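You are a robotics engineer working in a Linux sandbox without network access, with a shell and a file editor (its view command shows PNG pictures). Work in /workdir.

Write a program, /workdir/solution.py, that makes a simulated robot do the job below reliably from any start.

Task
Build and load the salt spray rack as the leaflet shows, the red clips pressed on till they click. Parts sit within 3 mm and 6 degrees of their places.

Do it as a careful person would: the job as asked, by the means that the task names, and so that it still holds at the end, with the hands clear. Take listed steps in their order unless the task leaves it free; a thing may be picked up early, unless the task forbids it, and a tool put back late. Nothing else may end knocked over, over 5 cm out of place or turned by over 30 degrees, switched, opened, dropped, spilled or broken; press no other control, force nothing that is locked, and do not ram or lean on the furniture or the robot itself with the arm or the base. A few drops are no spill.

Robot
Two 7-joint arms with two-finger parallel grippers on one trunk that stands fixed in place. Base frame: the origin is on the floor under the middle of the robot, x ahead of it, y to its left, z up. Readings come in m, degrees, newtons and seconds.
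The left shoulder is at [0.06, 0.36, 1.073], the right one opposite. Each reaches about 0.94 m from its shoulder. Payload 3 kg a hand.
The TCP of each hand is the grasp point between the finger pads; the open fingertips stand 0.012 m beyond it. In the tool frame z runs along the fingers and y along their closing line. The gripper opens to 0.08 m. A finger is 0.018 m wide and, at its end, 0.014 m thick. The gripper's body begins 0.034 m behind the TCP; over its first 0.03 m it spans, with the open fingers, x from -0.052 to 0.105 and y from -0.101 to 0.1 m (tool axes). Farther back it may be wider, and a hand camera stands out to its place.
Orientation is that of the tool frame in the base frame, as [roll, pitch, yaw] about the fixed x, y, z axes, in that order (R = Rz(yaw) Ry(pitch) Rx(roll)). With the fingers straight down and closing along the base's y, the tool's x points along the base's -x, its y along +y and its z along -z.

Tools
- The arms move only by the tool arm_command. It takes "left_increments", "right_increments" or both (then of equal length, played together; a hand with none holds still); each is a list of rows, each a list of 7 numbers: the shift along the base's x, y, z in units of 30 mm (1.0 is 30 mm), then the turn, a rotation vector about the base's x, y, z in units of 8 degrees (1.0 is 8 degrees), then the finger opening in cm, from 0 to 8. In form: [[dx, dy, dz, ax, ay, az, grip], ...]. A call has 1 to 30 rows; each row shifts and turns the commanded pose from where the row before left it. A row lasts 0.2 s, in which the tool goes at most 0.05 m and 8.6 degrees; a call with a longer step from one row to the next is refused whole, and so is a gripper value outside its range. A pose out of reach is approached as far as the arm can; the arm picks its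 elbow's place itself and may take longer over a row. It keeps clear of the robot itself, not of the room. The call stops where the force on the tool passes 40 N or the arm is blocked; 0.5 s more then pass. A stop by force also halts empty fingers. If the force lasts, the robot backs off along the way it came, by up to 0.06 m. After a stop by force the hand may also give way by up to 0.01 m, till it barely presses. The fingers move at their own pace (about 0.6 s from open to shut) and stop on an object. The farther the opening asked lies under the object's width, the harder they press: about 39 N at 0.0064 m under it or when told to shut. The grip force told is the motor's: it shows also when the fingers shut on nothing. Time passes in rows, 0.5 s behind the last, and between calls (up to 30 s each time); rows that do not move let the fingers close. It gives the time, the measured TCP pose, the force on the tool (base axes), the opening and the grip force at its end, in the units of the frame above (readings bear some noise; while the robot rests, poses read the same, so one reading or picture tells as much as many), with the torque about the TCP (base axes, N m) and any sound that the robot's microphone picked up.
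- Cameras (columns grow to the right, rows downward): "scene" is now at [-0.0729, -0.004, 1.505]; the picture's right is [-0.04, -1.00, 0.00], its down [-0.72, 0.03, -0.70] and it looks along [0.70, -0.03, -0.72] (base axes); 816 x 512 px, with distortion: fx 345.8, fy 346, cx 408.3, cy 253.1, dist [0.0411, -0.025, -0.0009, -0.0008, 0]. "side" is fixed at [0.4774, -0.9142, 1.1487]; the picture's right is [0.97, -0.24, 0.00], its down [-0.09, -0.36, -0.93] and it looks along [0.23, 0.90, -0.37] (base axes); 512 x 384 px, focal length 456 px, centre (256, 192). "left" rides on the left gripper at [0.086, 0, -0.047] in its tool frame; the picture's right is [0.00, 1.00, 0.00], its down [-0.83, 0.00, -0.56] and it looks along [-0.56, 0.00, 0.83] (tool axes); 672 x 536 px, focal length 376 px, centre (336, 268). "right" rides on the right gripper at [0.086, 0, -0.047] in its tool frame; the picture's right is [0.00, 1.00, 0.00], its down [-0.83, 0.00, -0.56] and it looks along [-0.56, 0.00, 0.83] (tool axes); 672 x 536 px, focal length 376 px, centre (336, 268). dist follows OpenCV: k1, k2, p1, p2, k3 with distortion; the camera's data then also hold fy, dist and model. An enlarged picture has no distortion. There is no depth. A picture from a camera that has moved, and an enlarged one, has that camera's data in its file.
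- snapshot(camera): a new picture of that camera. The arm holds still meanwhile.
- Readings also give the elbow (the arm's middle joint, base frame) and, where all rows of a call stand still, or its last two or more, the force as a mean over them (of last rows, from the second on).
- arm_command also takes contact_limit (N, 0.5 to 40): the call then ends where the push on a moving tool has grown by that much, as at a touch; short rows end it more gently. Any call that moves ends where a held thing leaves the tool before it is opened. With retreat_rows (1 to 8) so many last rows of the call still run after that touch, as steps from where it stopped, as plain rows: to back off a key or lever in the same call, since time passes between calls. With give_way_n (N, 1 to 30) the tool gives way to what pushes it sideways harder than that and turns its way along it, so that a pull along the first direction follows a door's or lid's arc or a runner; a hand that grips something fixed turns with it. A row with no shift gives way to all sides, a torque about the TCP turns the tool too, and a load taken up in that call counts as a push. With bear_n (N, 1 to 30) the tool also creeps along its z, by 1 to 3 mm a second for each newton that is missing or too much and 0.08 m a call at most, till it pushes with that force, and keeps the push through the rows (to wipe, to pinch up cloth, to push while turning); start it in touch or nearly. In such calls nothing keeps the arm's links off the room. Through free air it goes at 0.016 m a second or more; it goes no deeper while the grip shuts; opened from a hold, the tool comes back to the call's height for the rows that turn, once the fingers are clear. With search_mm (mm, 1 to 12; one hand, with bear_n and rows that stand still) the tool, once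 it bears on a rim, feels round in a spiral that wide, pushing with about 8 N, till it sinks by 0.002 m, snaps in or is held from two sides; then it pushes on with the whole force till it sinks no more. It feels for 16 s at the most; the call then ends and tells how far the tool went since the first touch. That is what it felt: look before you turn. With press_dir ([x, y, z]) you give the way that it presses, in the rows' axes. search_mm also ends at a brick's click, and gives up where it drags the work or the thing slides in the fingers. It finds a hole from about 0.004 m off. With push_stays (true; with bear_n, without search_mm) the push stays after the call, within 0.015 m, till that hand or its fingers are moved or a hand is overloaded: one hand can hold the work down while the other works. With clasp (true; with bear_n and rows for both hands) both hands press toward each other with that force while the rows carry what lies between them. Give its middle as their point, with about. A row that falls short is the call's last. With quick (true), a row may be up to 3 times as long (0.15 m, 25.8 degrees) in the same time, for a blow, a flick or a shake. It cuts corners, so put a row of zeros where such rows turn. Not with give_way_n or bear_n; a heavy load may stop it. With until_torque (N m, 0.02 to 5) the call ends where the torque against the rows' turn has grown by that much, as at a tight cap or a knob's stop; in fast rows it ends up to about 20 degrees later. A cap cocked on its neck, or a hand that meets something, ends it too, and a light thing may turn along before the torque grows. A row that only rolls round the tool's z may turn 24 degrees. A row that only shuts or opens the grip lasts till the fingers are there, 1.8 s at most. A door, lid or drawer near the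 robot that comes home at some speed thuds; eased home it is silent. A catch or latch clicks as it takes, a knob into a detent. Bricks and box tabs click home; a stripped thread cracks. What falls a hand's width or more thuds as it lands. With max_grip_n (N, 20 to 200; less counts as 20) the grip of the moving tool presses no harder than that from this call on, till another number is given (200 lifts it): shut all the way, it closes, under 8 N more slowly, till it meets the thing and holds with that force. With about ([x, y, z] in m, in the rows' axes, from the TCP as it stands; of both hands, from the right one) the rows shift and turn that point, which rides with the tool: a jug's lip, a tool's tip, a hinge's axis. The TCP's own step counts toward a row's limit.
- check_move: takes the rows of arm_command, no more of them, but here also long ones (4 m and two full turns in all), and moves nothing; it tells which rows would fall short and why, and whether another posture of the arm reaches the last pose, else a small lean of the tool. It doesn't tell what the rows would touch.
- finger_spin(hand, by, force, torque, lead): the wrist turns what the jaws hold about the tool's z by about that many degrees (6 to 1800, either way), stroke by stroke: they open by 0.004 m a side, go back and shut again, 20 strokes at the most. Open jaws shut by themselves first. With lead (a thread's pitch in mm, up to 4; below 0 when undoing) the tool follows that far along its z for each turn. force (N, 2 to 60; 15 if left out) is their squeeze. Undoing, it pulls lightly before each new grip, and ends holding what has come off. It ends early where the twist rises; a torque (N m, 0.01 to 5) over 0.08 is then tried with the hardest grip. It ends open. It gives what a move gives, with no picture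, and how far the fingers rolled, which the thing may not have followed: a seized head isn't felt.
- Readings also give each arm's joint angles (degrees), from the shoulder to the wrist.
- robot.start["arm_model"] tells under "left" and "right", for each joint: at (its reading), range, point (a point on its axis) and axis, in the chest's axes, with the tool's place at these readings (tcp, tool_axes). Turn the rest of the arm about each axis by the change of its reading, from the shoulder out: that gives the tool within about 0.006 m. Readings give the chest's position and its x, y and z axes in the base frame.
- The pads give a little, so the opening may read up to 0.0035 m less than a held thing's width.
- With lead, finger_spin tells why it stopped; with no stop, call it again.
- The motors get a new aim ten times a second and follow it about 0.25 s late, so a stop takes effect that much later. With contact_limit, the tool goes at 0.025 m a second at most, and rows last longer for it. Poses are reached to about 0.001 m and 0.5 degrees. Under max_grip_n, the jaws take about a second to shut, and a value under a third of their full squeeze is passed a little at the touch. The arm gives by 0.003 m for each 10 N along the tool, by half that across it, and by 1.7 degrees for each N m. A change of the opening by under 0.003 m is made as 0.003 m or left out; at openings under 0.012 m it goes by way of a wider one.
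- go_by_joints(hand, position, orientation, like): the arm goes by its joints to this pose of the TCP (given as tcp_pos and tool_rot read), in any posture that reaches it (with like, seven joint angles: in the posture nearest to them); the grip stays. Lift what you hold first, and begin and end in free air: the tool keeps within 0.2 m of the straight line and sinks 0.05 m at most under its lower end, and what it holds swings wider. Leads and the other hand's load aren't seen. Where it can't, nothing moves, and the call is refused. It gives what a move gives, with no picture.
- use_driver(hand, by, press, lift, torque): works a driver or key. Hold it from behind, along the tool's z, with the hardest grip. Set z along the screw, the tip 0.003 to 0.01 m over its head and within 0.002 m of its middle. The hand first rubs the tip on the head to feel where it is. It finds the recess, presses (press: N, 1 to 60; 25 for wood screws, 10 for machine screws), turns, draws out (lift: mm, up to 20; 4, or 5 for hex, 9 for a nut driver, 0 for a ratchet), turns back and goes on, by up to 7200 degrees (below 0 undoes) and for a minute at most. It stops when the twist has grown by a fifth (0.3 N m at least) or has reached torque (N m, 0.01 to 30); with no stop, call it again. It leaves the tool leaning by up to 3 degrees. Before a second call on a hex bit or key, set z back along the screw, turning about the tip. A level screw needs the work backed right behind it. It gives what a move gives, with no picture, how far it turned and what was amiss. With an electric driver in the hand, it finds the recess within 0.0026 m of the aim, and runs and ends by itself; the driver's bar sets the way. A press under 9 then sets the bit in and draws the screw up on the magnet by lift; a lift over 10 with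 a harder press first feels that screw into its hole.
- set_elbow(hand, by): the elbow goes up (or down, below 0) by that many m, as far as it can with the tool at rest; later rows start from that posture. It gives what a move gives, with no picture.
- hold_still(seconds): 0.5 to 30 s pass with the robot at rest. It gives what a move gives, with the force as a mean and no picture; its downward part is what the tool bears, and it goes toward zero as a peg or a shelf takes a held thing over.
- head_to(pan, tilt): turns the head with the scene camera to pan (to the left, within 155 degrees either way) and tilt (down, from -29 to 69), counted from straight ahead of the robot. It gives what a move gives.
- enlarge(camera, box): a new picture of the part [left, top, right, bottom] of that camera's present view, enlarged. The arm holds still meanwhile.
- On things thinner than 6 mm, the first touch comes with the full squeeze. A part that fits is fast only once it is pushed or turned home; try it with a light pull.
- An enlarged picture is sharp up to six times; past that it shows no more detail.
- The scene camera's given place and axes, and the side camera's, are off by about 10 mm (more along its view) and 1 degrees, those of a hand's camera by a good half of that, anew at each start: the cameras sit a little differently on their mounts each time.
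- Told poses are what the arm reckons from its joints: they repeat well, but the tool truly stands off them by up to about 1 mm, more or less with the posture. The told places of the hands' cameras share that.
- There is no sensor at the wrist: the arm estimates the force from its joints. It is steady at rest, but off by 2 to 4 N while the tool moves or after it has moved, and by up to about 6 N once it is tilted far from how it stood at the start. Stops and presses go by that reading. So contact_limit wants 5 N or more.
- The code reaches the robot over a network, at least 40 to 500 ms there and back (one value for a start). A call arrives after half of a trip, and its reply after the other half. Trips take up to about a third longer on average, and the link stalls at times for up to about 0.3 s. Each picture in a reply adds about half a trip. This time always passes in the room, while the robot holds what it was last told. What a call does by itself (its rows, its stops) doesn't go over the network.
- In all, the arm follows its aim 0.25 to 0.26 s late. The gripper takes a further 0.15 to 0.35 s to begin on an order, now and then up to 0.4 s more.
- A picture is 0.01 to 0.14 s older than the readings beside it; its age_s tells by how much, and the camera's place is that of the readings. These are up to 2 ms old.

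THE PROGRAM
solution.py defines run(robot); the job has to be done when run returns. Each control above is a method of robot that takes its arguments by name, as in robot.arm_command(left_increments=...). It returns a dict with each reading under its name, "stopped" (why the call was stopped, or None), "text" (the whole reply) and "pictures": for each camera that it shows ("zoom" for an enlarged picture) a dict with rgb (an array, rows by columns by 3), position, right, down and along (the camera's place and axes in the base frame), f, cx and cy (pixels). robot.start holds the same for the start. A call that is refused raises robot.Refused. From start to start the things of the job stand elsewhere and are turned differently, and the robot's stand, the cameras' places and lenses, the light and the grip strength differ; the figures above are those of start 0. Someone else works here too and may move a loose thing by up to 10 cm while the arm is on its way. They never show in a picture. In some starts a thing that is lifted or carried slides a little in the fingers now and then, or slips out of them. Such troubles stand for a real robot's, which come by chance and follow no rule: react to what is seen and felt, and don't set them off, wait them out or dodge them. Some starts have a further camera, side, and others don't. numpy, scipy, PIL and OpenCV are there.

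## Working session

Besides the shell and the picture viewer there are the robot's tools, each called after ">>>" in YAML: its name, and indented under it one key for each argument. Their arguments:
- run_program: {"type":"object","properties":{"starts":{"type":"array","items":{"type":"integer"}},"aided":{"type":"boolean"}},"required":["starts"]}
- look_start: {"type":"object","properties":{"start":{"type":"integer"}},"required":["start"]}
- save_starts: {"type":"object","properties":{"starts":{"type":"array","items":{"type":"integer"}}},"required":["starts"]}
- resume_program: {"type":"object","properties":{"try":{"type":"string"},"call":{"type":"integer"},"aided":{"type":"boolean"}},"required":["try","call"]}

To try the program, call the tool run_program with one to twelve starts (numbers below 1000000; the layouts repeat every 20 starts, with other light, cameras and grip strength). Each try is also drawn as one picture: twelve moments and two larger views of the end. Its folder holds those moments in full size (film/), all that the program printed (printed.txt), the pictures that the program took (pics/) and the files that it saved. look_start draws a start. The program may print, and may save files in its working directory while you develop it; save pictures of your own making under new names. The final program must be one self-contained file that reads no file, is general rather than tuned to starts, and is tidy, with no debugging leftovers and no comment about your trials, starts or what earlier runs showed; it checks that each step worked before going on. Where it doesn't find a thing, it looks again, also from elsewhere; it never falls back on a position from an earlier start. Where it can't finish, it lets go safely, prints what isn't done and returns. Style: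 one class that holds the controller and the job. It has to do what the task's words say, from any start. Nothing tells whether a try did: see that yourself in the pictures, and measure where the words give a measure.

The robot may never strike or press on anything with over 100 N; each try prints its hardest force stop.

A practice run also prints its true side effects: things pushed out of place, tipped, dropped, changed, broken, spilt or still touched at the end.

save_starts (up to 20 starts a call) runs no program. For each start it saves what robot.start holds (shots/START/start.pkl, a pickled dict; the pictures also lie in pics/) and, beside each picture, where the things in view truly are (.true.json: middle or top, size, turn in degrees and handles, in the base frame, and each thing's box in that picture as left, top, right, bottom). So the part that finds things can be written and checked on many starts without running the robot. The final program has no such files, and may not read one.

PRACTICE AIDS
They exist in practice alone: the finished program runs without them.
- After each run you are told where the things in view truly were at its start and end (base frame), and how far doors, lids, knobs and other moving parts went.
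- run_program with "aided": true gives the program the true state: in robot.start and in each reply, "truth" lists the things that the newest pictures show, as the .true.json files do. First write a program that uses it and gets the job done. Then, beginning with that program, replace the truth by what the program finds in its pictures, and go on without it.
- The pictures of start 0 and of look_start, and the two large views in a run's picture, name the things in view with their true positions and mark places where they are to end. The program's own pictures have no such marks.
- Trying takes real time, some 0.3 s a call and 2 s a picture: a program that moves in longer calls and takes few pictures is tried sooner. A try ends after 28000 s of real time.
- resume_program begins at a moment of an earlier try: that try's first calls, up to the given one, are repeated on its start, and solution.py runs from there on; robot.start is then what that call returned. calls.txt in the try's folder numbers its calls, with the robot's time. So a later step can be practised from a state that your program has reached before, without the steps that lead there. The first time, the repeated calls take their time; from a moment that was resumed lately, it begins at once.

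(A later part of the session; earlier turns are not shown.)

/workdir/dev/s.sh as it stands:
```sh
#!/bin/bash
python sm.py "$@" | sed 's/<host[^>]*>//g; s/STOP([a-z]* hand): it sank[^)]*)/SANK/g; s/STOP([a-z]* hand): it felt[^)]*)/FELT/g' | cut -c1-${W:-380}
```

```bash
cd /workdir; cat src/g_kinds.py src/h_plan.py
```

```text
# ---------------------------------------------------------------------------------------------
# Kinds of things: how they look, how they can lie, how they can be held, and where they belong
# ---------------------------------------------------------------------------------------------

PAD = pose(3 * MM * Z)
UPRIGHT = np.eye(4)[None]
GENTLE_GRIP, FULL_GRIP = 20, 200
HEAD_WIDTH = 18


def pinches(closing, toward, width, spots, leans, cost=0, opening=np.inf):
    """Grips that close along one axis of a part and come from another, leaning by some degrees.
    The pads' foremost corner gets to one of the spots. Each is a tool pose, a width, a cost and,
    where only one will do, an opening."""
    square = pose(axes=np.array([np.cross(closing, toward), closing, toward]).T)
    return [(pose((np.array(spot) - toward * 9 * (np.cos(lean * DEG) + abs(np.sin(lean * DEG)))) * MM)
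             @ square @ turn(Y, lean) @ inverse(PAD), width * MM, cost, opening * MM)
            for spot in spots for lean in leans]


def half_turns(height):
    return np.r_[UPRIGHT, at_mm(0, 0, height / 2) @ turn(np.eye(3), 180) @ at_mm(0, 0, -height / 2)]


def fixture(name, form, colour, sure, blocks_view=True):
    """A thing that stays where it is. sure: the likeness from which on a find is not in doubt."""
    return Record(name=name, shape=form, colour=colour, count=1, rests=UPRIGHT, fixture=True, sure=sure,
                  blocks_view=blocks_view)


def part(name, form, colour, count, twins, grips, rests, depth, host=None, drop=1.5, squeeze=FULL_GRIP,
         gives=(0,), lookalikes=()):
    """twins: the turns that leave it looking the same. rests: the ways it can lie, each with the
    cost of putting it down so. depth: how far it goes into its seat. host: the kind of part that
    the seat is in. drop: how far it may slide down there by itself. squeeze: the hardest grip it
    takes. gives: by how many degrees the closing line may slope, as the part yields to the grip."""
    tools, widths, costs, openings = map(np.array, zip(*grips))
    return Record(name=name, shape=form, colour=colour, count=count, fixture=False, blocks_view=True,
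                  twins=twins, grips=Record(tools=tools, widths=widths, costs=costs, openings=openings),
                  rests=np.array([r for r, _ in rests]), rest_costs=[c for _, c in rests],
                  depth=depth * MM, host=host, drop=drop * MM, squeeze=squeeze,
                  gives=np.array(gives), lookalikes=lookalikes)


def bolt(finish, colour):
    on_shank = [grip for x, y, _ in np.swapaxes(turn(Z, range(0, 60, 10))[:, :3, :3], 1, 2)
                for grip in pinches(y, x, 11.8, [4.5 * x + 29 * Z], range(-60, 61, 10), 2)]
    return part(finish + " bolt", BOLT, colour, 2, turn(Z, np.arange(0, 360, 60)),
                pinches(Y, -Z, HEAD_WIDTH, [(0, 0, 42)], range(-50, 51, 5)) + on_shank,
                [(np.eye(4), 6), (turn(X, 86), 1), (turn(X, 180), np.inf)], 45, BARS, drop=34)


TENS = range(-60, 61, 10)
YIELDS = [0, -4, 4, -8, 8, -12, 12]
TWOFOLD, ROUND = turn(Z, [0, 180]), turn(Z, np.arange(0, 360, 15))

RACK_BASE = fixture("base", BASE, "grey", 1, blocks_view=False)
BOARDS = [fixture("specimen board", SPECIMEN_BOARD, "wood", 1.33, blocks_view=False),
          fixture("frame board", FRAME_BOARD, "wood", 1.13, blocks_view=False)]
CLUTTER = [fixture("leaflet", LEAFLET, "cream", 1.26), fixture("tub", TUB, "cream", 1.03),
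           fixture("rag", RAG, "yellow", 0.9)]

CHEEKS = part("cheek", CHEEK, "blue", 2, TWOFOLD,
              pinches(Y, -Z, 8, [(0, 0, 46)], TENS) + pinches(Y, -Z, 8, [(-30, 0, 40), (30, 0, 40)], TENS, 1)
              + [grip for s in (-1, 1) for grip in
                 pinches(s * X, Y, 35, [(0, 3.3, 72)], s * np.array([-45, -30, 40, 50, 60]), 4, 38)
                 + pinches(s * X, Y, 35, [(0, 3.3, 73.6)], s * np.array([0, 30]), 4, 38)
                 + pinches(s * Z, Y, 75, [(0, 3.3, 37.5)], range(-45, 46, 15), 2, 80)],
              [(np.eye(4), 3), (turn(X, 90), 0)], 17, lookalikes=[at_mm(0, 0, 6), at_mm(0, 0, -6)])
BARS = part("bar", BAR, "white", 2, half_turns(12),
            [grip for y in (0, -25, 25, -45, 45, -68, 68, -94, 94)
             for grip in pinches(X, -Z, 26, [(0, y, 1.5)], range(-50, 51, 10), (y / 45) ** 2 + 8 * (abs(y) > 80))],
            [(np.eye(4), 0), (turn(Y, 90), np.inf)], 12, CHEEKS, drop=5,
            gives=YIELDS + [-18, 18, -24, 24, -30, 30],
            lookalikes=[at_mm(0, y, 0) for y in (-20, -10, 10, 20)])
CLIPS = part("clip", CLIP, "red", 2, TWOFOLD,
             pinches(Y, -Z, 15.6, [(0, 0, 4)], range(-60, 61, 5))
             + pinches(Y, -Z, 15.6, [(-8, 0, 4), (8, 0, 4)], (-45, -40, 40, 45), 0.5)
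             + pinches(Y, -Z, 15.6, [(-27, 0, 10.5), (27, 0, 10.5)], TENS, 5)
             + pinches(Y, Z, 15.6, [(x, 0, 18.3) for x in (-27, 0, 27)], TENS)
             + pinches(Y, Z, 15.6, [(0, 0, 12), (0, 0, 7)], (-20, 0, 20), 2)
             + [grip for closing in (Z, -Z) for y, cost in ((6.3, 0), (1, 2))
                for grip in pinches(closing, Y, 10.6, [(-27, y, 14.5), (27, y, 14.5)], TENS, cost)],
             [(np.eye(4), 1), (turn(X, 90), 0), (turn(X, 180), 0), (turn(Y, 90), 2)], 9.2, CHEEKS, gives=YIELDS)
ZINC, YELLOW, BLACK = bolt("zinc", "grey"), bolt("yellow", "yellow"), bolt("black", "black")
PANELS = part("panel", PANEL, "mirror", 1, half_turns(70), pinches(Y, -Z, 50, [(0, 0, 47)], TENS)
              + [grip for s in (-1, 1) for grip in pinches(s * Y, X, 50, [(0.3, 0, 45)], range(-20, 21, 5), 8)],
              [(np.eye(4), np.inf), (turn(Y, 90), 0)], 16.3, squeeze=GENTLE_GRIP)
COLLECTORS = part("collector", COLLECTOR, "cream", 1, ROUND, pinches(Y, -Z, 32, [(0, 0, 37)], range(-130, 131, 10)),
                  [(np.eye(4), 0), (turn(X, 90), 4)], 15, squeeze=GENTLE_GRIP, lookalikes=[half_turns(60)[1]])
FUNNELS = part("funnel", FUNNEL, "orange", 1, ROUND, pinches(Y, -Z, 56, [(0, 0, 47)], range(-130, 131, 10))
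               + pinches(Y, X, 10, [(3.5, 0, 12)], TENS, 4),
               [(np.eye(4), 4), (turn(X, 67), 2), (turn(X, 180), np.inf)], 34.7, COLLECTORS, squeeze=GENTLE_GRIP)
FRAME_PARTS = [CHEEKS, BARS, CLIPS]
PARTS = FRAME_PARTS + [FUNNELS, PANELS, COLLECTORS, YELLOW, BLACK, ZINC]

# The leaflet's steps: for each, the kinds of part and their seats on the base.
BAR_SEATS = [at_mm(28 + x, 0, PLATE + 63) for x in (NOTCH, -NOTCH)]
STEPS = [[(CHEEKS, seat) for seat in CHEEK_SEATS[::-1]],
         [(BARS, seat) for seat in BAR_SEATS],
         [(CLIPS, seat @ at_mm(0, 0, 75 - 9.2)) for seat in CHEEK_SEATS[::-1]],
         [(kind, seat @ at_mm(0, y * HOLE_PITCH, 12 - 45))
          for seat in BAR_SEATS for kind, y in ((ZINC, 1), (YELLOW, 0), (BLACK, -1))],
         [(PANELS, PANEL_SEAT)],
         [(COLLECTORS, COLLECTOR_SEAT)],
         [(FUNNELS, COLLECTOR_SEAT @ at_mm(0, 0, 60 - 34.7))]]

# Where the boards keep their parts.
HOMES = [(CHEEKS, FRAME_BOARD, at_mm(-65, y, 8)) for y in (20, 85)] + [(PANELS, SPECIMEN_BOARD, at_mm(35, -68, 8))]


# ---------------------------------------------------------------------------------------------
# Planning: which hand and which grip take a part from where it lies to its seat
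# ---------------------------------------------------------------------------------------------

WIDE_OPEN = 0.08
REGRIP_COST = 6
BENCH_FRONT, BENCH_SIDE = 0.22, 0.6


def make_room(things, base, snags=()):
    """Maps of the heights of some things on the bench, as they are and with growing margins.
    snags: the tool poses at which moves have failed."""
    heights = height_map(things, base[2, 3])
    return Record(base=base, snags=snags, bare=heights,
                  tight=widened(heights, 2), loose=widened(heights, 7), wide=widened(heights, 22))


def brink(base, points):
    """The risk that a part which falls at some points leaves the bench: 1 at its edge."""
    x, y, _ = np.moveaxis(carry(inverse(base), points), -1, 0)
    return np.exp(-np.minimum(BENCH_FRONT + x, BENCH_SIDE - np.abs(y)) / 0.05)


def ways(kind, grips, gives, up):
    """The tool poses and costs, by twin, give and grip, of all ways to put a hand on a part."""
    square = kind.twins[:, None, None] @ grips.tools
    pads, slopes = pose((square @ PAD)[..., :3, 3]), gives[:, None]
    tools = pads @ turn(unit(np.cross(square[..., :3, 1], up)), slopes) @ inverse(pads) @ square
    return tools, np.broadcast_to(grips.costs + (slopes / 5) ** 2, tools.shape[:3])


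def squared(where, grip):
    """A part's pose in the tool's frame once the closing pads have turned and centred it for a grip."""
    closing, pads = where[:3, :3] @ grip[:3, 1], PAD[:3, 3]
    square = PAD @ turn(unit(np.cross(closing, Y)), np.arccos(min(closing[1], 1)) / DEG) @ inverse(PAD) @ where
    return pose(Y * (pads - (square @ grip @ PAD)[:3, 3])) @ square


def lift_needed(room, tools, openings):
    """How much higher the hand has to be to keep clear of things, and to keep well clear."""
    fingers, palm = carry(tools, finger_points(openings)), carry(tools, PALM_POINTS)
    return (np.maximum(0.7 * MM - headroom(room.tight, fingers), 4 * MM - headroom(room.loose, palm)),
            np.maximum(-headroom(room.loose, fingers), 10 * MM - headroom(room.wide, palm)))


def least_openings(form, axes, tools, widths):
    """How wide the fingers must open to come straight down over a part (infinite if they cannot)."""
    alone, openings = pose((0.8, 0, 0), axes), np.full(len(tools), np.inf)
    room = make_room([Record(shape=form, pose=alone)], pose(-Z))
    for extra in np.array([8, 12, 17, 24, 32, 44]) * MM:
        left = np.flatnonzero(np.isinf(openings) & (widths + extra <= WIDE_OPEN))
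        left = left[lift_needed(room, alone @ tools[left], widths[left] + extra - 1.5 * MM)[0] <= 0]
        openings[left] = widths[left] + extra
    return openings


def within_reach(arm, tools):
    return norm(carry(tools, -0.207 * Z) - arm.points[0]) < 0.81


def posture_cost(arm, room, tools):
    """The strain of an arm at some tool poses, how near its wrist comes to things, and how like
    they are to those that have failed."""
    joints, strain = solve_arm(arm, tools)
    for snag in room.snags:
        closing, fingers = (norm(np.cross(tools[:, :3, k], snag[:3, k])) for k in (1, 2))
        apart = norm(tools[:, :2, 3] - snag[:2, 3])
        strain += 9 * np.exp(-(apart / 0.02) ** 2 - (closing / 0.4) ** 2 - (fingers / 0.5) ** 2)
    spare = headroom(room.wide, wrist_points(arm, joints))
    return strain + np.where(spare > 5 * MM, 2 * np.exp(-spare.clip(0) / 0.02), np.inf)


def rate(arm, room, kind, grips, gives, places, lift):
    """All ways in which a hand has the room and the reach to hold a part at one of some places,
    if need be staying higher by up to lift. The places differ by a shift and a turn about z."""
    tools, costs = ways(kind, grips, gives, places[0][2, :3])
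    lean = np.arccos(np.clip(-(places[0] @ tools)[..., 2, 2], -1, 1)) / DEG
    twin, give, grip = np.nonzero(lean < 68)
    tools, costs = tools[twin, give, grip], (costs + (lean / 35) ** 2)[twin, give, grip]
    place, way = np.nonzero(within_reach(arm, places[:, None] @ tools))
    openings = grips.openings[grip]
    unset = np.unique(way[np.isinf(openings[way])])
    openings[unset] = least_openings(kind.shape, places[0][:3, :3], tools[unset], grips.widths[grip[unset]])
    place, way = (a[np.isfinite(openings[way])] for a in (place, way))
    needed, wanted = lift_needed(room, places[place] @ tools[way], openings[way])
    place, way, needed, wanted = (a[needed <= lift] for a in (place, way, needed.clip(0), wanted))
    at, cost = pose(np.outer(needed, Z)) @ places[place] @ tools[way], costs[way]
    if len(way):
        cost = cost + posture_cost(arm, room, at) + np.sqrt(needed / MM) + 1.5 * (wanted > needed + 2 * MM)
    return Record(cost=cost, tool=at, place=place, twin=twin[way], give=gives[give[way]], grip=grip[way],
                  opening=openings[way], lift=needed)


def cheapest(options, extra=0):
    """The best one of some rated ways, or None."""
    costs = options.cost + extra
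    if not np.isfinite(costs).any():
        return None
    best = costs.argmin()
    return Record(**{**{key: values[best] for key, values in vars(options).items()}, "cost": costs[best]})


def least_by(groups, count, costs):
    least = np.full(count, np.inf)
    np.minimum.at(least, groups, costs)
    return least


def rate_taking(arm, room, thing):
    """The ways to take a part. Those in which a finger hardly gets down to it cost more."""
    kind, height = thing.kind, np.ptp(carry(thing.pose, thing.shape.corners)[:, 2])
    options = rate(arm, room, kind, kind.grips, kind.gives, thing.pose[None], min(5 * MM, 0.7 * MM + 0.35 * height))
    short = options.lift + kind.grips.widths[options.grip] / 2 * np.abs(np.sin(options.give * DEG))
    options.cost += np.maximum(0, short / MM - 4) ** 2
    return options


def rate_seating(arm, room, kind, grips, seat):
    options = rate(arm, room, kind, grips, kind.gives[:3], seat[None], kind.drop)
    options.cost += np.abs(options.give)
    return options


def rate_parking(arm, room, kind, grips, lot):
    return rate(arm, room, kind, grips, kind.gives[:1], lot.places, lot.drop)


def parking_lots(arms, room, thing, seat):
    """Good free places on the bench to put a part down on its way to a seat, in groups that lie
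    alike. Without a seat they are well away from where the part lay."""
    kind, form, base, lots = thing.kind, thing.shape, room.base, []
    spots = np.array(list(product(range(-180, 150, 15), range(-540, 541, 20), [0]))) * MM
    at, yaws = carry(base, spots), np.arange(0, 360, 30)
    apart = norm(at - middle_of(thing))
    detour = 12 * np.exp(-(apart / 0.1) ** 2) + apart if seat is None else 2 * (apart + norm(at - seat[:3, 3]))
    far = [(np.maximum(0, norm((at - arm.points[0])[:, :2]) - 0.62) / 0.07) ** 2 for arm in arms.values()]
    for rest, rest_cost in zip(kind.rests, kind.rest_costs):
        lying = rest @ pose(-(form.low + form.high) / 2)
        lying[2, 3] -= lowest(form, lying)
        alike = (np.abs((lying @ kind.twins)[:, 2, :3] - lying[2, :3]).max(1) < 0.01).sum()
        places = base @ pose(spots) @ turn(Z, yaws[yaws < 360 / alike])[:, None] @ lying
        points = carry(places, sparse(form.edges.at, 10 * MM))
        floor = ground(room.bare, points).min(-1)
        places[..., 2, 3] += floor - base[2, 3]
        costs = REGRIP_COST + rest_cost + detour + 8 * brink(base, points).max(-1) \
            + 1.5 * (ground(room.wide, points).max(-1) > floor + MM) + (floor > base[2, 3] + MM)
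        costs[(ground(room.loose, points).max(-1) > floor + MM) | (floor > base[2, 3] + 10 * MM)] = np.inf
        chosen = sorted({(i, k) for i, row in enumerate(costs) for strain in (*far, sum(far))
                         for k in spread_out(at, row + strain, 4)})
        if chosen:
            chosen = tuple(np.transpose(chosen))
            lots.append(Record(places=places[chosen], costs=costs[chosen],
                               drop=5 * MM if lying[2, 3] < 12 * MM else MM))
    return lots


def spread_out(spots, costs, count):
    """Yields the indices of some cheap spots that are not next to each other."""
    for _ in range(count):
        if np.isfinite(costs.min()):
            yield costs.argmin()
            costs = np.where(norm(spots - spots[costs.argmin()]) < 0.06, np.inf, costs)


def onward_costs(arms, room, kind, seat, lots):
    """For each hand and grip, what it costs to get a part to its seat from there, by way of some
    lots if need be; without a seat, to one of the lots. Notes the same for the lots' places."""
    count, onward = len(kind.grips.costs), {}
    for hand in HANDS:
        onward[hand] = np.full(count, np.inf)
        if seat is not None:
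            options = rate_seating(arms[hand], room, kind, kind.grips, seat)
            onward[hand] = least_by(options.grip, count, options.cost)
    holds = [(lot, hand, rate_parking(arms[hand], room, kind, kind.grips, lot)) for lot in lots for hand in HANDS]
    for lot in lots:
        lot.onward = lot.costs + (0 if seat is None else np.inf)
    for _ in range(4):
        for lot, hand, hold in holds:
            lot.onward = np.minimum(lot.onward, lot.costs + least_by(hold.place, len(lot.places), hold.cost + onward[hand][hold.grip]))
        for lot, hand, hold in holds:
            onward[hand] = np.minimum(onward[hand], least_by(hold.grip, count, hold.cost + lot.onward[hold.place]))
    return onward


def plan_taking(arms, room, thing, seat):
    """The hand and the grip with which to start a part toward its seat, or None."""
    taking = {hand: rate_taking(arms[hand], room, thing) for hand in HANDS}
    for relay in (False, True):
        onward = onward_costs(arms, room, thing.kind, seat, parking_lots(arms, room, thing, seat) if relay else [])
        moves = [Record(hand=hand, thing=thing, **vars(best)) for hand in HANDS
                 if (best := cheapest(taking[hand], onward[hand][taking[hand].grip]))]
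        move = min(moves, key=lambda m: m.cost, default=None)
        if move and move.cost < 2 * REGRIP_COST or not any(np.isfinite(t.cost).any() for t in taking.values()):
            break
    return move


def plan_putting(arms, room, held, seat):
    """Where and how to put down a held part: in its seat, or at a place on its way there. Or None."""
    kind, arm = held.thing.kind, arms[held.hand]
    grip = Record(tools=inverse(held.pose)[None], widths=kind.grips.widths[[held.grip]],
                  openings=kind.grips.openings[[held.grip]], costs=np.zeros(1))
    moves = []
    if seat is not None and (best := cheapest(rate_seating(arm, room, kind, grip, seat))):
        moves.append(Record(seated=True, goal=seat, **vars(best)))
    if not moves or moves[0].cost > 2 * REGRIP_COST:
        lots = parking_lots(arms, room, held.thing, seat)
        onward_costs(arms, room, kind, seat, lots)
        for lot in lots:
            options = rate_parking(arm, room, kind, grip, lot)
            if best := cheapest(options, np.minimum(lot.onward, 99 + lot.costs)[options.place]):
                moves.append(Record(seated=False, goal=lot.places[best.place], **vars(best)))
    return min(moves, key=lambda m: m.cost, default=None)


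def dragged(thing, spots, strokes):
    """The poses that a part goes through when some spots of it are drawn along by some strokes."""
    middle = middle_of(thing)
    spread = 1.5 * (norm((carry(thing.pose, thing.shape.skin) - middle)[:, :2]) ** 2).mean()
    step, moves = strokes / 6, [pose(np.broadcast_to(middle, spots.shape))]
    for _ in range(6):
        lever = (moves[-1][:, :3, :3] @ ((spots - middle) * (1, 1, 0))[..., None])[..., 0]
        spin = np.cross(lever, step) / (spread + norm(lever) ** 2)[:, None]
        moves.append(pose(moves[-1][:, :3, 3] + step - np.cross(spin, lever), (turn(Z, spin[:, 2] / DEG) @ moves[-1])[:, :3, :3]))
    return np.array(moves) @ pose(-middle) @ thing.pose


def shoving_cost(room, swept, lengths):
    """How badly a part would shove other things, or rub them along, on each of some drags."""
    deep = [(ground(-widened(-room.bare, depth), swept) > swept[..., 2] + 2 * MM).any(-1) for depth in (2, 7, 13, 21)]
    rubs = (ground(room.bare, swept) > room.base[2, 3] + 2 * MM).any(-1)
    return lengths * (150 * deep[0].mean(0) + 100 * rubs.mean(0)) + np.dot((1, 3, 6, 30), np.any(deep, 1))


def level_steps(count, least, most):
    """Random horizontal vectors with lengths in a range."""
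    return turn(Z, RANDOM.uniform(0, 360, count))[:, :3, 0] * RANDOM.uniform(least, most, (count, 1))


def presses(arm, room, thing):
    """Random spots on top of a part, and poses in which the shut fingers can press on them."""
    count, skin, own = 12000, carry(thing.pose, thing.shape.skin), height_map([thing], 0)
    tops = skin[(skin[:, 2] > ground(own, skin) - MM) & (skin[:, 2] < 3 * MM - ground(widened(-own, 3), skin))]
    spots = RANDOM.choice(tops if len(tops) else skin[[skin[:, 2].argmax()]], count)
    tools = tool_pose(np.zeros(3), level_steps(count, 0, 55 * DEG), RANDOM.uniform(-np.pi, np.pi, count))
    tips = carry(tools, box(18, 29, (12, 12)) * MM)
    tools[:, :3, 3] = spots - tips[np.arange(count), tips[..., 2].argmin(1)]
    good = np.flatnonzero(within_reach(arm, tools))[:3000]
    good = good[headroom(own, carry(tools[good], np.r_[finger_points(0), PALM_POINTS])) > -1.5 * MM]
    good = good[lift_needed(room, tools[good], 0)[0] <= 0]
    good = good[np.isfinite(posture_cost(arm, room, tools[good]))] if len(good) else good
    return spots[good], tools[good]


def rate_dragging(arm, room, thing):
    """Random strokes of the shut fingers, pressed on top of a part."""
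    spots, tools = presses(arm, room, thing)
    if not len(spots):
        return Record(cost=np.zeros(0))
    some, strokes = RANDOM.integers(len(spots), size=4000), level_steps(4000, 0.02, 0.16)
    spots, tools, shifts = spots[some], tools[some], np.linspace(0, strokes, 7)
    sinking = Z * np.clip(spots[:, 2:] - room.base[2, 3] - 13 * MM, 0, 14 * MM)
    blocked = np.any([lift_needed(room, pose(shift - sinking) @ tools, 0)[0] > 0 for shift in shifts[2:]], 0)
    poses = dragged(thing, spots, strokes)
    swept = carry(poses, sparse(thing.shape.edges.at, 8 * MM))
    nearest = norm((swept[-1] - arm.points[0])[..., :2]).min(-1)
    cost = sum(shoving_cost(room, points[1:], norm(strokes)) for points in (swept, swept[0] + shifts[:, :, None])) \
        + 12 * brink(room.base, swept[-1]).max(-1) + 20 * norm(strokes) + 200 * np.maximum(0, nearest - 0.77) \
        + sum(posture_cost(arm, room, pose(shift) @ tools) for shift in shifts[[0, -1]]) / 3
    return Record(cost=np.where(blocked, np.inf, cost), tool=tools, stroke=strokes, result=poses[-1])


def come_to_rest(room, thing, move):
    """The part as it will lie after a drag, which tips it over if it stands on a narrow side."""
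    skin, where = carry(thing.pose, thing.shape.skin), move.result
    headings = turn(Z, np.arange(0, 360, 2))[:, :3, 0]
    widths = np.ptp(skin @ headings.T, axis=0) + (headings @ unit(move.stroke) < 0.8)
    if np.ptp(skin[:, 2]) > 1.5 * widths.min():
        middle = middle_of(thing)
        where = pose(middle + move.stroke) @ turn(np.cross(Z, headings[widths.argmin()]), 90) @ pose(-middle) @ thing.pose
    where = levelled(thing.kind, where)
    where[2, 3] -= headroom(room.bare, carry(where, thing.shape.edges.at)).clip(0)
    return Record(kind=thing.kind, shape=thing.shape, pose=where)


def taking_cost(arms, room, thing):
    return 1.5 * min(rate_taking(arm, room, thing).cost.min(initial=70) for arm in arms.values())


def plan_dragging(arms, room, thing):
    """A stroke that drags or tips a part to where it is easier to take, or None."""
    best = None
    for hand, arm in arms.items():
        options = rate_dragging(arm, room, thing)
        for _ in range(600):
            move = cheapest(options)
            if not move or best and move.cost > best.cost:
                break
            ends = carry(options.result, thing.shape.corners)
            options.cost[norm(ends - carry(move.result, thing.shape.corners)).max(-1) < 0.015] = np.inf
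            move.cost += taking_cost(arms, room, come_to_rest(room, thing, move))
            if not best or move.cost < best.cost:
                best = Record(hand=hand, thing=thing, **vars(move))
    return best
```

```bash
cd /workdir/dev; W=260 ./s.sh 021_start79; cat ../src/tail_dev.py 2>/dev/null | head -5; ls . ; cat build.py
```

```text
== 021_start79
 survey done, missing []
#37 l cheek c0.2 l9 (0.623,0.34) | seat l10 DROPPED cheek [0.762 0.051 0.869] op 0.0 SETBACK #49 test drop
#50 <recheck zinc bolt share 0.57> l cheek c3.0 l0 (0.732,0.049) | seat l1
#97 l bar c13.5 l5 g18 (0.827,0.35) | seat l1  short 7.8 short 7.8 short 7.6 short 7.6 short 7.7 short 7.8 short 7.6 short 7.6 short 7.6 short 7.6 short 7.6 short 7.6 short 7.5 short 7.4 SETBACK #127 the bar did not go in | seat l1  short 7.8 short 7.8 short 7
#158 l bar c2.9 l0 (0.685,0.552) | seat l1 DROPPED bar [0.76  0.25  0.864] op 0.0 SETBACK #168 test drop
#169 l bar c4.8 l19 (0.753,0.266) | seat l20 
#202 l clip c3.9 l55 (0.656,0.505) | seat l35 short 3.1 snap(Fz 5.7)
#216 r clip c21.1 l40 g4 (0.549,0.103) <held 0.91 1.6mm 3deg> | park l53 (0.658,-0.399) DROPPED clip [0.651 0.054 0.891] op 0.0 SETBACK #229 test drop
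#267 r clip c4.3 l50 (0.621,-0.379) <held 0.61 4.4mm 8deg> | seat l32 <held 0.75 8.9mm 3deg> SETBACK #276 the clip slid in the fingers | park l54 (0.672,-0.419) <held 0.80 4.6mm 2deg> SETBACK #279 the clip slid in the fingers | park l53 (0.726,-0.381)
#285 r clip c11.4 l45 (0.726,-0.379) <confirm 0.23 1.3mm 2deg> SETBACK #287 the clip is not where it was
#288 r clip c14.0 l6 g4 (0.73,-0.347) SETBACK #298 the fingers met something beside the clip
#299 r clip c15.5 l49 (0.73,-0.35) | seat l30  short 5.5 SETBACK #318 the clip did not go in | park l30 (0.605,0.052)
#324 l clip c6.3 l10 (0.605,0.051) <confirm 0.92 3.3mm 2deg> | seat l12 short 8.1 short 6.6 short 1.9 snap(Fz 3.2)
#342 r zinc bolt c6.0 l25 (0.677,-0.354) <confirm 0.92 2.5mm 1deg> | seat l26
#357 l yellow bolt c2.1 l5 (0.626,-0.119) | seat l4 <base 0.65 2.0mm 0deg>
#372 r black bolt c3.1 l25 (0.703,-0.263) | seat l25 <base 0.78 2.0mm 0deg>
#400 l yellow bolt c2.1 l0 (0.669,-0.118) | seat l1 DROPPED yellow bolt [ 0.675 -0.104  0.867] op 0.0 SETBACK #413 test drop
#468 r collector c0.2 l0 (0.735,-0.139) | seat l1 DROPPED collector [ 0.75  -0.024  0.908] op 0.031 SETBACK #480 test drop | seat l1 <held 0.81 7.1mm 3deg> SETBACK #484 the collector slid in the fingers | park l3 (0.695,-0.368) <held 0.55 10.4mm 28deg> SETBACK
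#497 r collector c6.3 l51 (0.652,0.142) | seat l30 short 2.7
#523 r funnel c0.1 l0 (0.796,-0.263) | seat l0 DROPPED funnel [ 0.772 -0.041  0.918] op 0.0 SETBACK #533 test drop
#534 r funnel c2.6 l34 (0.775,-0.11) | seat l40 <base 0.72 2.0mm 0deg>
#554 <base 0.78 1.7mm 0deg> <sits yellow bolt 0.77 1.2mm 10deg>
#562 l yellow bolt c4.6 l4 (0.743,0.051) | seat l5 short 44.9 short 44.9 SANK short 0.0
#577 <sits zinc bolt 0.64 0.5mm 1deg> <sits zinc bolt 0.62 1.2mm 1deg> seated 15 of 15, calls 585, sim 1465 s, real 1968 s
ba.py
bt.py
build.py
ck.py
ev.py
ld.py
lg.sh
lib0.py
m1.py
m2.py
m3.py
m4.py
m5.py
m6.py
m7.py
m8.py
mont.py
off.py
ov.py
ov2.py
ov3.py
ov4.py
p1.py
p2.py
rs.py
s.sh
sm.py
stage1.py
t1.py
t10.py
t11.py
t12.py
t13.py
t14.py
t15.py
t16.py
t17.py
t18.py
t19.py
t2.py
t20.py
t21.py
t22.py
t23.py
t24.py
t3.py
t4.py
t5.py
t6.py
t7.py
t8.py
t9.py
tail_dev.py
tail_survey.py
util.py
v1.py
v2.py
import sys,glob
src=''.join(open(f).read() for f in sorted(glob.glob('/workdir/src/*.py')))
for t in sys.argv[1:]: src+='\n\n'+open(f'/workdir/dev/{t}.py').read()
open('/workdir/solution.py','w').write(src)
```

```bash
cd /workdir/dev; cat tail_dev.py; cat sm.py; cat ck.py
```

```text
import pickle, time, os, json, traceback
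CFG=json.load(open('/workdir/tmp/cfg.json'))
KINDS={k.name:k for k in BOARDS+CLUTTER+PARTS+[RACK_BASE]}
SEATS=[s for step in STEPS for _,s in step]
LOG=open('log.txt','w')
def log(*a,show=False):
    print(*a,file=LOG,flush=True)
    if show: print(*a)
def fmt(d): return '%s %s'%(np.round(d[:3]*1000,1),np.round(d[3:]/DEG,1))
class Wrap:
    def __init__(s,robot,n=0): s.r=robot; s.n=n; s.start=robot.start; s.Refused=robot.Refused; s.pic=None; s.truth=None
    def __getattr__(s,name):
        f=getattr(s.r,name)
        def call(**k):
            r=f(**k); s.n+=1
            if r.get('truth'): s.truth=r['truth']
            if name=='enlarge': s.pic=r['pictures']['zoom']
            else:
                h='left' if 'left_increments' in k or k.get('hand')=='left' else 'right'
                extra=[l for l in r['text'].split('\n') if not l.startswith(('left_','right_','left ','right ','time','chest','head'))]
                log('  #%d %.0fs %s %s n=%d %s'%(s.n,r['time'],name[:5],h[0],len(k.get(h+'_increments',[])),{a:b for a,b in k.items() if 'incre' not in a} or ''),'pos',r[h+'_tcp_pos'],'F',r[h+'_wrist_force'],'op',r[h+'_opening'],'gf',r[h+'_grasp_force'],'j',np.round(r[h+'_joint angles']).astype(int).tolist(),'|',(r['stopped'] or '')[:110],r.get('heard',''),' '.join(e for e in extra if 'stop' not in e and 'heard' not in e)[:300])
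            return r
        return call
class Dev(RackBuilder):
    def snap(s):
        return dict(things=[(t.kind.name,t.pose,None if t.seat is None else [i for i,q in enumerate(SEATS) if q is t.seat][0]) for t in s.things if hasattr(t,'kind')],
            lenses={h:dict(vars(l)) for h,l in s.lenses.items()},offsets=dict(s.offsets),jaws=dict(s.jaws),working=s.working,bench=s.bench,sizes=s.sizes,last_seen=dict(s.last_seen),
            homes=s.homes,held=s.held and s.held.pose,n=s.robot.n,start0=s.start0)
    def unsnap(s,d):
        s.things=[Record(kind=KINDS[n],shape=KINDS[n].shape,pose=p,seat=None if i is None else SEATS[i]) for n,p,i in d['things']]; s.base=s.things[0]
        s.lenses={h:Record(**l) for h,l in d['lenses'].items()}
        for k in('offsets','jaws','working','bench','sizes','last_seen'): setattr(s,k,d[k])
        s.homes=d.get('homes') or {b.kind.name:middle_of(b) for b in s.boards()}
    def checkpoint(s):
        pickle.dump(s.snap(),open('ck%d.pkl'%s.robot.n,'wb')); log('CHECKPOINT',s.robot.n)
    def look(s,hand,points=None):
        v=super().look(hand,points); v.n=s.robot.n
        d=s.snap(); d.pop('start0'); pic=dict(s.robot.pic); rgb=pic.pop('rgb')
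        cv2.imwrite('v%d.png'%v.n,rgb[...,::-1])
        pickle.dump(dict(d,pic=pic,hand=hand,fingers=[f.pose for f in v.fingers],truth=s.robot.truth),open('v%d.pkl'%v.n,'wb'))
        log('  #%d look %s off %s'%(v.n,hand[0],fmt(s.offsets[hand])))
        return v
    def note(s,what,*a):
        if what=='recheck':
            if a[3]<0.6 or a[0].kind.fixture: log('   recheck %s share %.2f moved %s'%(a[0].kind.name,a[3],fmt(between(a[0].pose,a[2]))))
        elif what in('confirm','held','base','host','sits'):
            t,v,where,share=a[:4]; ref=a[4] if len(a)>4 else t.pose; c=pose((t.shape.low+t.shape.high)/2)
            log('   %s %s share %.2f moved %s'%(what,t.kind.name,share,fmt(between(ref@c,where@c))))
            pickle.dump((what,t.kind.name,where),open('v%d.fits'%v.n,'ab'))
        elif what in('take','put'):
            m=a[0]
            if what=='take' and m.act.__name__=='drag':
                log('DRAG',m.hand[0],m.thing.kind.name,'cost %.0f'%m.cost,np.round(m.tool[:3,3],3),np.round(m.stroke*1000),'l%.0f'%(norm(lean_and_twist(m.tool)[0])/DEG)); return
            log(what.upper(),m and '%s %s cost %.1f lean %.0f give %s lift %.1f open %.0f at %s'%(getattr(m,'hand',''),m.thing.kind.name if what=='take' else 'seat' if m.seated else 'park',m.cost,norm(lean_and_twist(m.tool)[0])/DEG,m.give,m.lift*1000,m.opening*1000,np.round(m.tool[:3,3],3)))
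        elif what=='inserted': log('   inserted short %.1f miss %s'%(a[0]*1000,fmt(a[1])))
        else: log(what.upper(),'#%d'%s.robot.n,*a,show=True)
    luck=None; carrying=False
    def put(s):
        s.carrying=True
        try: super().put()
        finally: s.carrying=False
    def cross(s,hand,goal,opening=None):
        if s.luck is None: s.luck=np.random.default_rng(int(abs(s.start0['left_tcp_pos'][0])*1e4+s.lenses['left'].f*100)+CFG.get('seed',0)); s.drops={}
        if s.held and s.carrying:
            name=s.held.thing.kind.name; s.carrying=False
            if s.luck.random()<CFG.get('drop',{}).get(name.split()[-1],0)*0.5**s.drops.get(name,0):
                s.drops[name]=s.drops.get(name,0)+1
                route=s.route(hand,goal,0); k=int(s.luck.random()*len(route))
                rows=s.line(s.tool(hand),route[0],0.03)+[p for a,b in zip(route[:k],route[1:k+1]) for p in s.line(a,b,0.04)]
                s.drive(hand,rows+rows[-1:]); s.set_jaws(hand,min(0.08,s.opening(hand)+0.008)); s.drive(hand,[s.tool(hand)]*2); s.set_jaws(hand,0)
                log('DROPPED',name,np.round(s.tool(hand)[:3,3],3),'op',s.opening(hand),show=True)
                raise Setback('test drop')
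        return super().cross(hand,goal,opening)
    def survey(s):
        if s.base is None:
            super().survey(); log('survey done, missing',[k.name for k in KINDS.values() if s.missing(k)],show=True)
    def choose(s,seats):
        s.checkpoint()
        if len(s.seated())>=CFG.get('stop',99): raise Stuck('stop')
        return super().choose(seats)
    def do_step(s,step):
        if [i for i,q in enumerate(STEPS) if q is step][0] not in CFG.get('skip',[]): super().do_step(step)
    def inspect(s):
        s.checkpoint()
        return super().inspect() or bool(CFG.get('skip'))
def run(robot):
    t0=time.time()
    ck=CFG.get('resume') and 'arm_model' not in robot.start or CFG.get('force')
    if ck:
        d=pickle.load(open(CFG['resume'],'rb')); w=Wrap(robot,d['n']); w.start=d['start0']
        b=Dev(w); b.start0=d['start0']; b.unsnap(d); b.state=robot.start if 'left_tcp_pos' in robot.start else w.hold_still(seconds=0.5)
    else:
        b=Dev(Wrap(robot)); b.start0={k:v for k,v in robot.start.items() if k!='pictures'}
        b.start0['pictures']={k:dict(rgb=np.zeros(p['rgb'].shape[:2]+(0,)),f=p['f']) for k,p in robot.start['pictures'].items()}
    try: b.build()
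    except Stuck as e: log('STUCK',e,show=True)
    except Exception: log(traceback.format_exc(),show=True)
    b.finish()
    if b.doubts: log(b.doubts,show=True)
    log('seated %d of 15, calls %d, sim %.0f s, real %.0f s'%(sum(t.seat is not None for t in b.things if hasattr(t,'seat')),b.robot.n,b.state['time'],time.time()-t0),show=True)
"""sm.py RUNPREFIX: one line per move"""
import sys,glob,re
for run in sorted(glob.glob(f'/workdir/runs/{sys.argv[1]}*')):
    print('==',run.split('/')[-1]); line=''; flag=False
    def out():
        if line and (flag or len(sys.argv)>2): print(line)
    for l in open(run+'/log.txt'):
        l=l.rstrip(); w=l.split()
        if l.startswith('CHECKPOINT'): out(); line='#'+w[1]; flag=False
        elif l.startswith('TAKE'):
            m=re.match(r'TAKE (\w)\w+ (.*) cost ([\d.]+) lean (\d+) give (\S+) lift ([\d.]+) open (\d+) at \[ ?(\S+) +(\S+)',l)
            line+=' %s %s c%s l%s%s (%s,%s)'%(m[1],m[2],m[3],m[4],'' if m[5]=='0' else ' g'+m[5],m[8],m[9])
        elif l.startswith('PUT'):
            m=re.match(r'PUT +(\w+) cost ([\d.]+) lean (\d+) give (\S+) lift ([\d.]+) open (\d+) at \[ ?(\S+) +(\S+)',l)
            line+=' | %s l%s'%(m[1],m[3])+(' (%s,%s)'%(m[7],m[8]) if m[1]=='park' else '') if m else ' | NONE'
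        elif w and w[0] in('confirm','held','base','host','sits'):
            m=re.match(r' +(\w+) (.*) share ([\d.]+) moved \[(.*?)\] \[(.*?)\]',l); sh=float(m[3]); d=[float(x) for x in m[4].split()]; a=[float(x) for x in m[5].split()]
            if m[2] in('collector','funnel'): a[2]=0
            D=sum(x*x for x in d)**.5; A=sum(x*x for x in a)**.5
            bad=sh<(0.6 if w[0]=='base' else 0.66) or D>(2.2 if w[0] in('confirm','sits') else 1.5) or A>3.2
            if bad: line+=' <%s%s %.2f %.1fmm %.0fdeg>'%(w[0],' '+m[2] if w[0]=='sits' else '',sh,D,A); flag=True
        elif w and w[0]=='recheck':
            if float(l.split('share')[1].split()[0])<0.6: line+=' <%s>'%l.split('moved')[0].strip(); flag=True
        elif w and w[0]=='inserted':
            if abs(float(w[2]))>2.5 or 'short' in line: line+=' short %s'%w[2]; flag=True
        elif l.startswith('  #'):
            if 'snap' in l: line+=' snap(Fz %s)'%re.search(r'F \[.*, (\S+)\] op',l)[1]
            if 'thud' in l: line+=' THUD'; flag=True
            if 'left the tool' in l: line+=' LEFT@'+re.search(r'pos (\[.*?\])',l)[1]; flag=True
            if 'stopped' in l and 'as was asked' not in l and 'left the tool' not in l: line+=' STOP(%s)'%l.split('|')[1][20:90]; flag=True
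        else: line+=' '+l[:100]; flag=True
    out()
from p1 import *
from ov import rundir, KINDS, getview
SEATS=[s for step in STEPS for _,s in step]
def fromck(r,n=None):
    run=rundir(r); n=n or max(int(os.path.basename(f)[2:-4]) for f in glob.glob(run+'/ck*.pkl'))
    d=pickle.load(open(f'{run}/ck{n}.pkl','rb')); b=RackBuilder(Fake(d['start0']))
    b.things=[Record(kind=KINDS[k],shape=KINDS[k].shape,pose=p,seat=None if i is None else SEATS[i]) for k,p,i in d['things']]; b.base=b.things[0]; b.bench=d['bench']
    b.lenses={h:Record(**l) for h,l in d['lenses'].items()}; b.search=lambda kind:None
    return b
def why(b,t,hand,top=5):
    k=t.kind; room=b.room(t); arm=b.arms[hand]
    tools,costs=ways(k,k.grips,k.gives,t.pose[2,:3])
    lean=np.arccos(np.clip(-(t.pose@tools)[...,2,2],-1,1))/DEG
    tw,gi,gr=np.nonzero(lean<68); T=tools[tw,gi,gr]; s0=' %s %s at %s up %s: lean ok %d'%(hand,k.name,np.round(t.pose[:3,3],3),np.round(t.pose[2,:3],2),len(T))
    if not len(T): print(s0); return
    j,s=solve_arm(arm,t.pose@T); ok=np.isfinite(s); s0+=' reach ok %d'%ok.sum()
    tw,gi,gr,T,s,j=tw[ok],gi[ok],gr[ok],T[ok],s[ok],j[ok]
    op=least_openings(k.shape,t.pose[:3,:3],T,k.grips.widths[gr]); ok=np.isfinite(op); print(s0,' own ok',ok.sum())
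    tw,gi,gr,T,s,op,j=tw[ok],gi[ok],gr[ok],T[ok],s[ok],op[ok],j[ok]
    if not len(T): return
    nd,_=lift_needed(room,t.pose@T,op); spare=headroom(room.wide, wrist_points(arm, j))
    for i in np.argsort(nd)[:top]: print('  need %.1f op %.0f give %s grip at %s lean %.0f strain %.1f spare %.0f'%(nd[i]*1000,op[i]*1000,k.gives[gi[i]],np.round((T[i]@PAD)[:3,3]*1000),lean[tw[i],gi[i],gr[i]],s[i],spare[i]*1000))
    o=rate_taking(arm,room,t); print('  finite',np.isfinite(o.cost).sum(),len(o.cost),np.round(np.sort(o.cost)[:5],1))
def near(b,name,xy): return min([t for t in b.things if t.kind.name==name],key=lambda t:norm(t.pose[:2,3]-xy))
def topmap(b,scale=0.9):
    H=height_map(b.things,b.bench)-b.bench; c=np.rint((b.base.pose[:2,3]-MAP_CORNER)/MM).astype(int)
    im=cv2.applyColorMap(np.clip(np.sqrt(H/0.1)*255,0,255).astype(np.uint8),cv2.COLORMAP_TURBO)[c[0]-260:c[0]+300,max(0,c[1]-680):c[1]+680][::-1,::-1]
    return cv2.resize(im,None,fx=scale,fy=scale)
```

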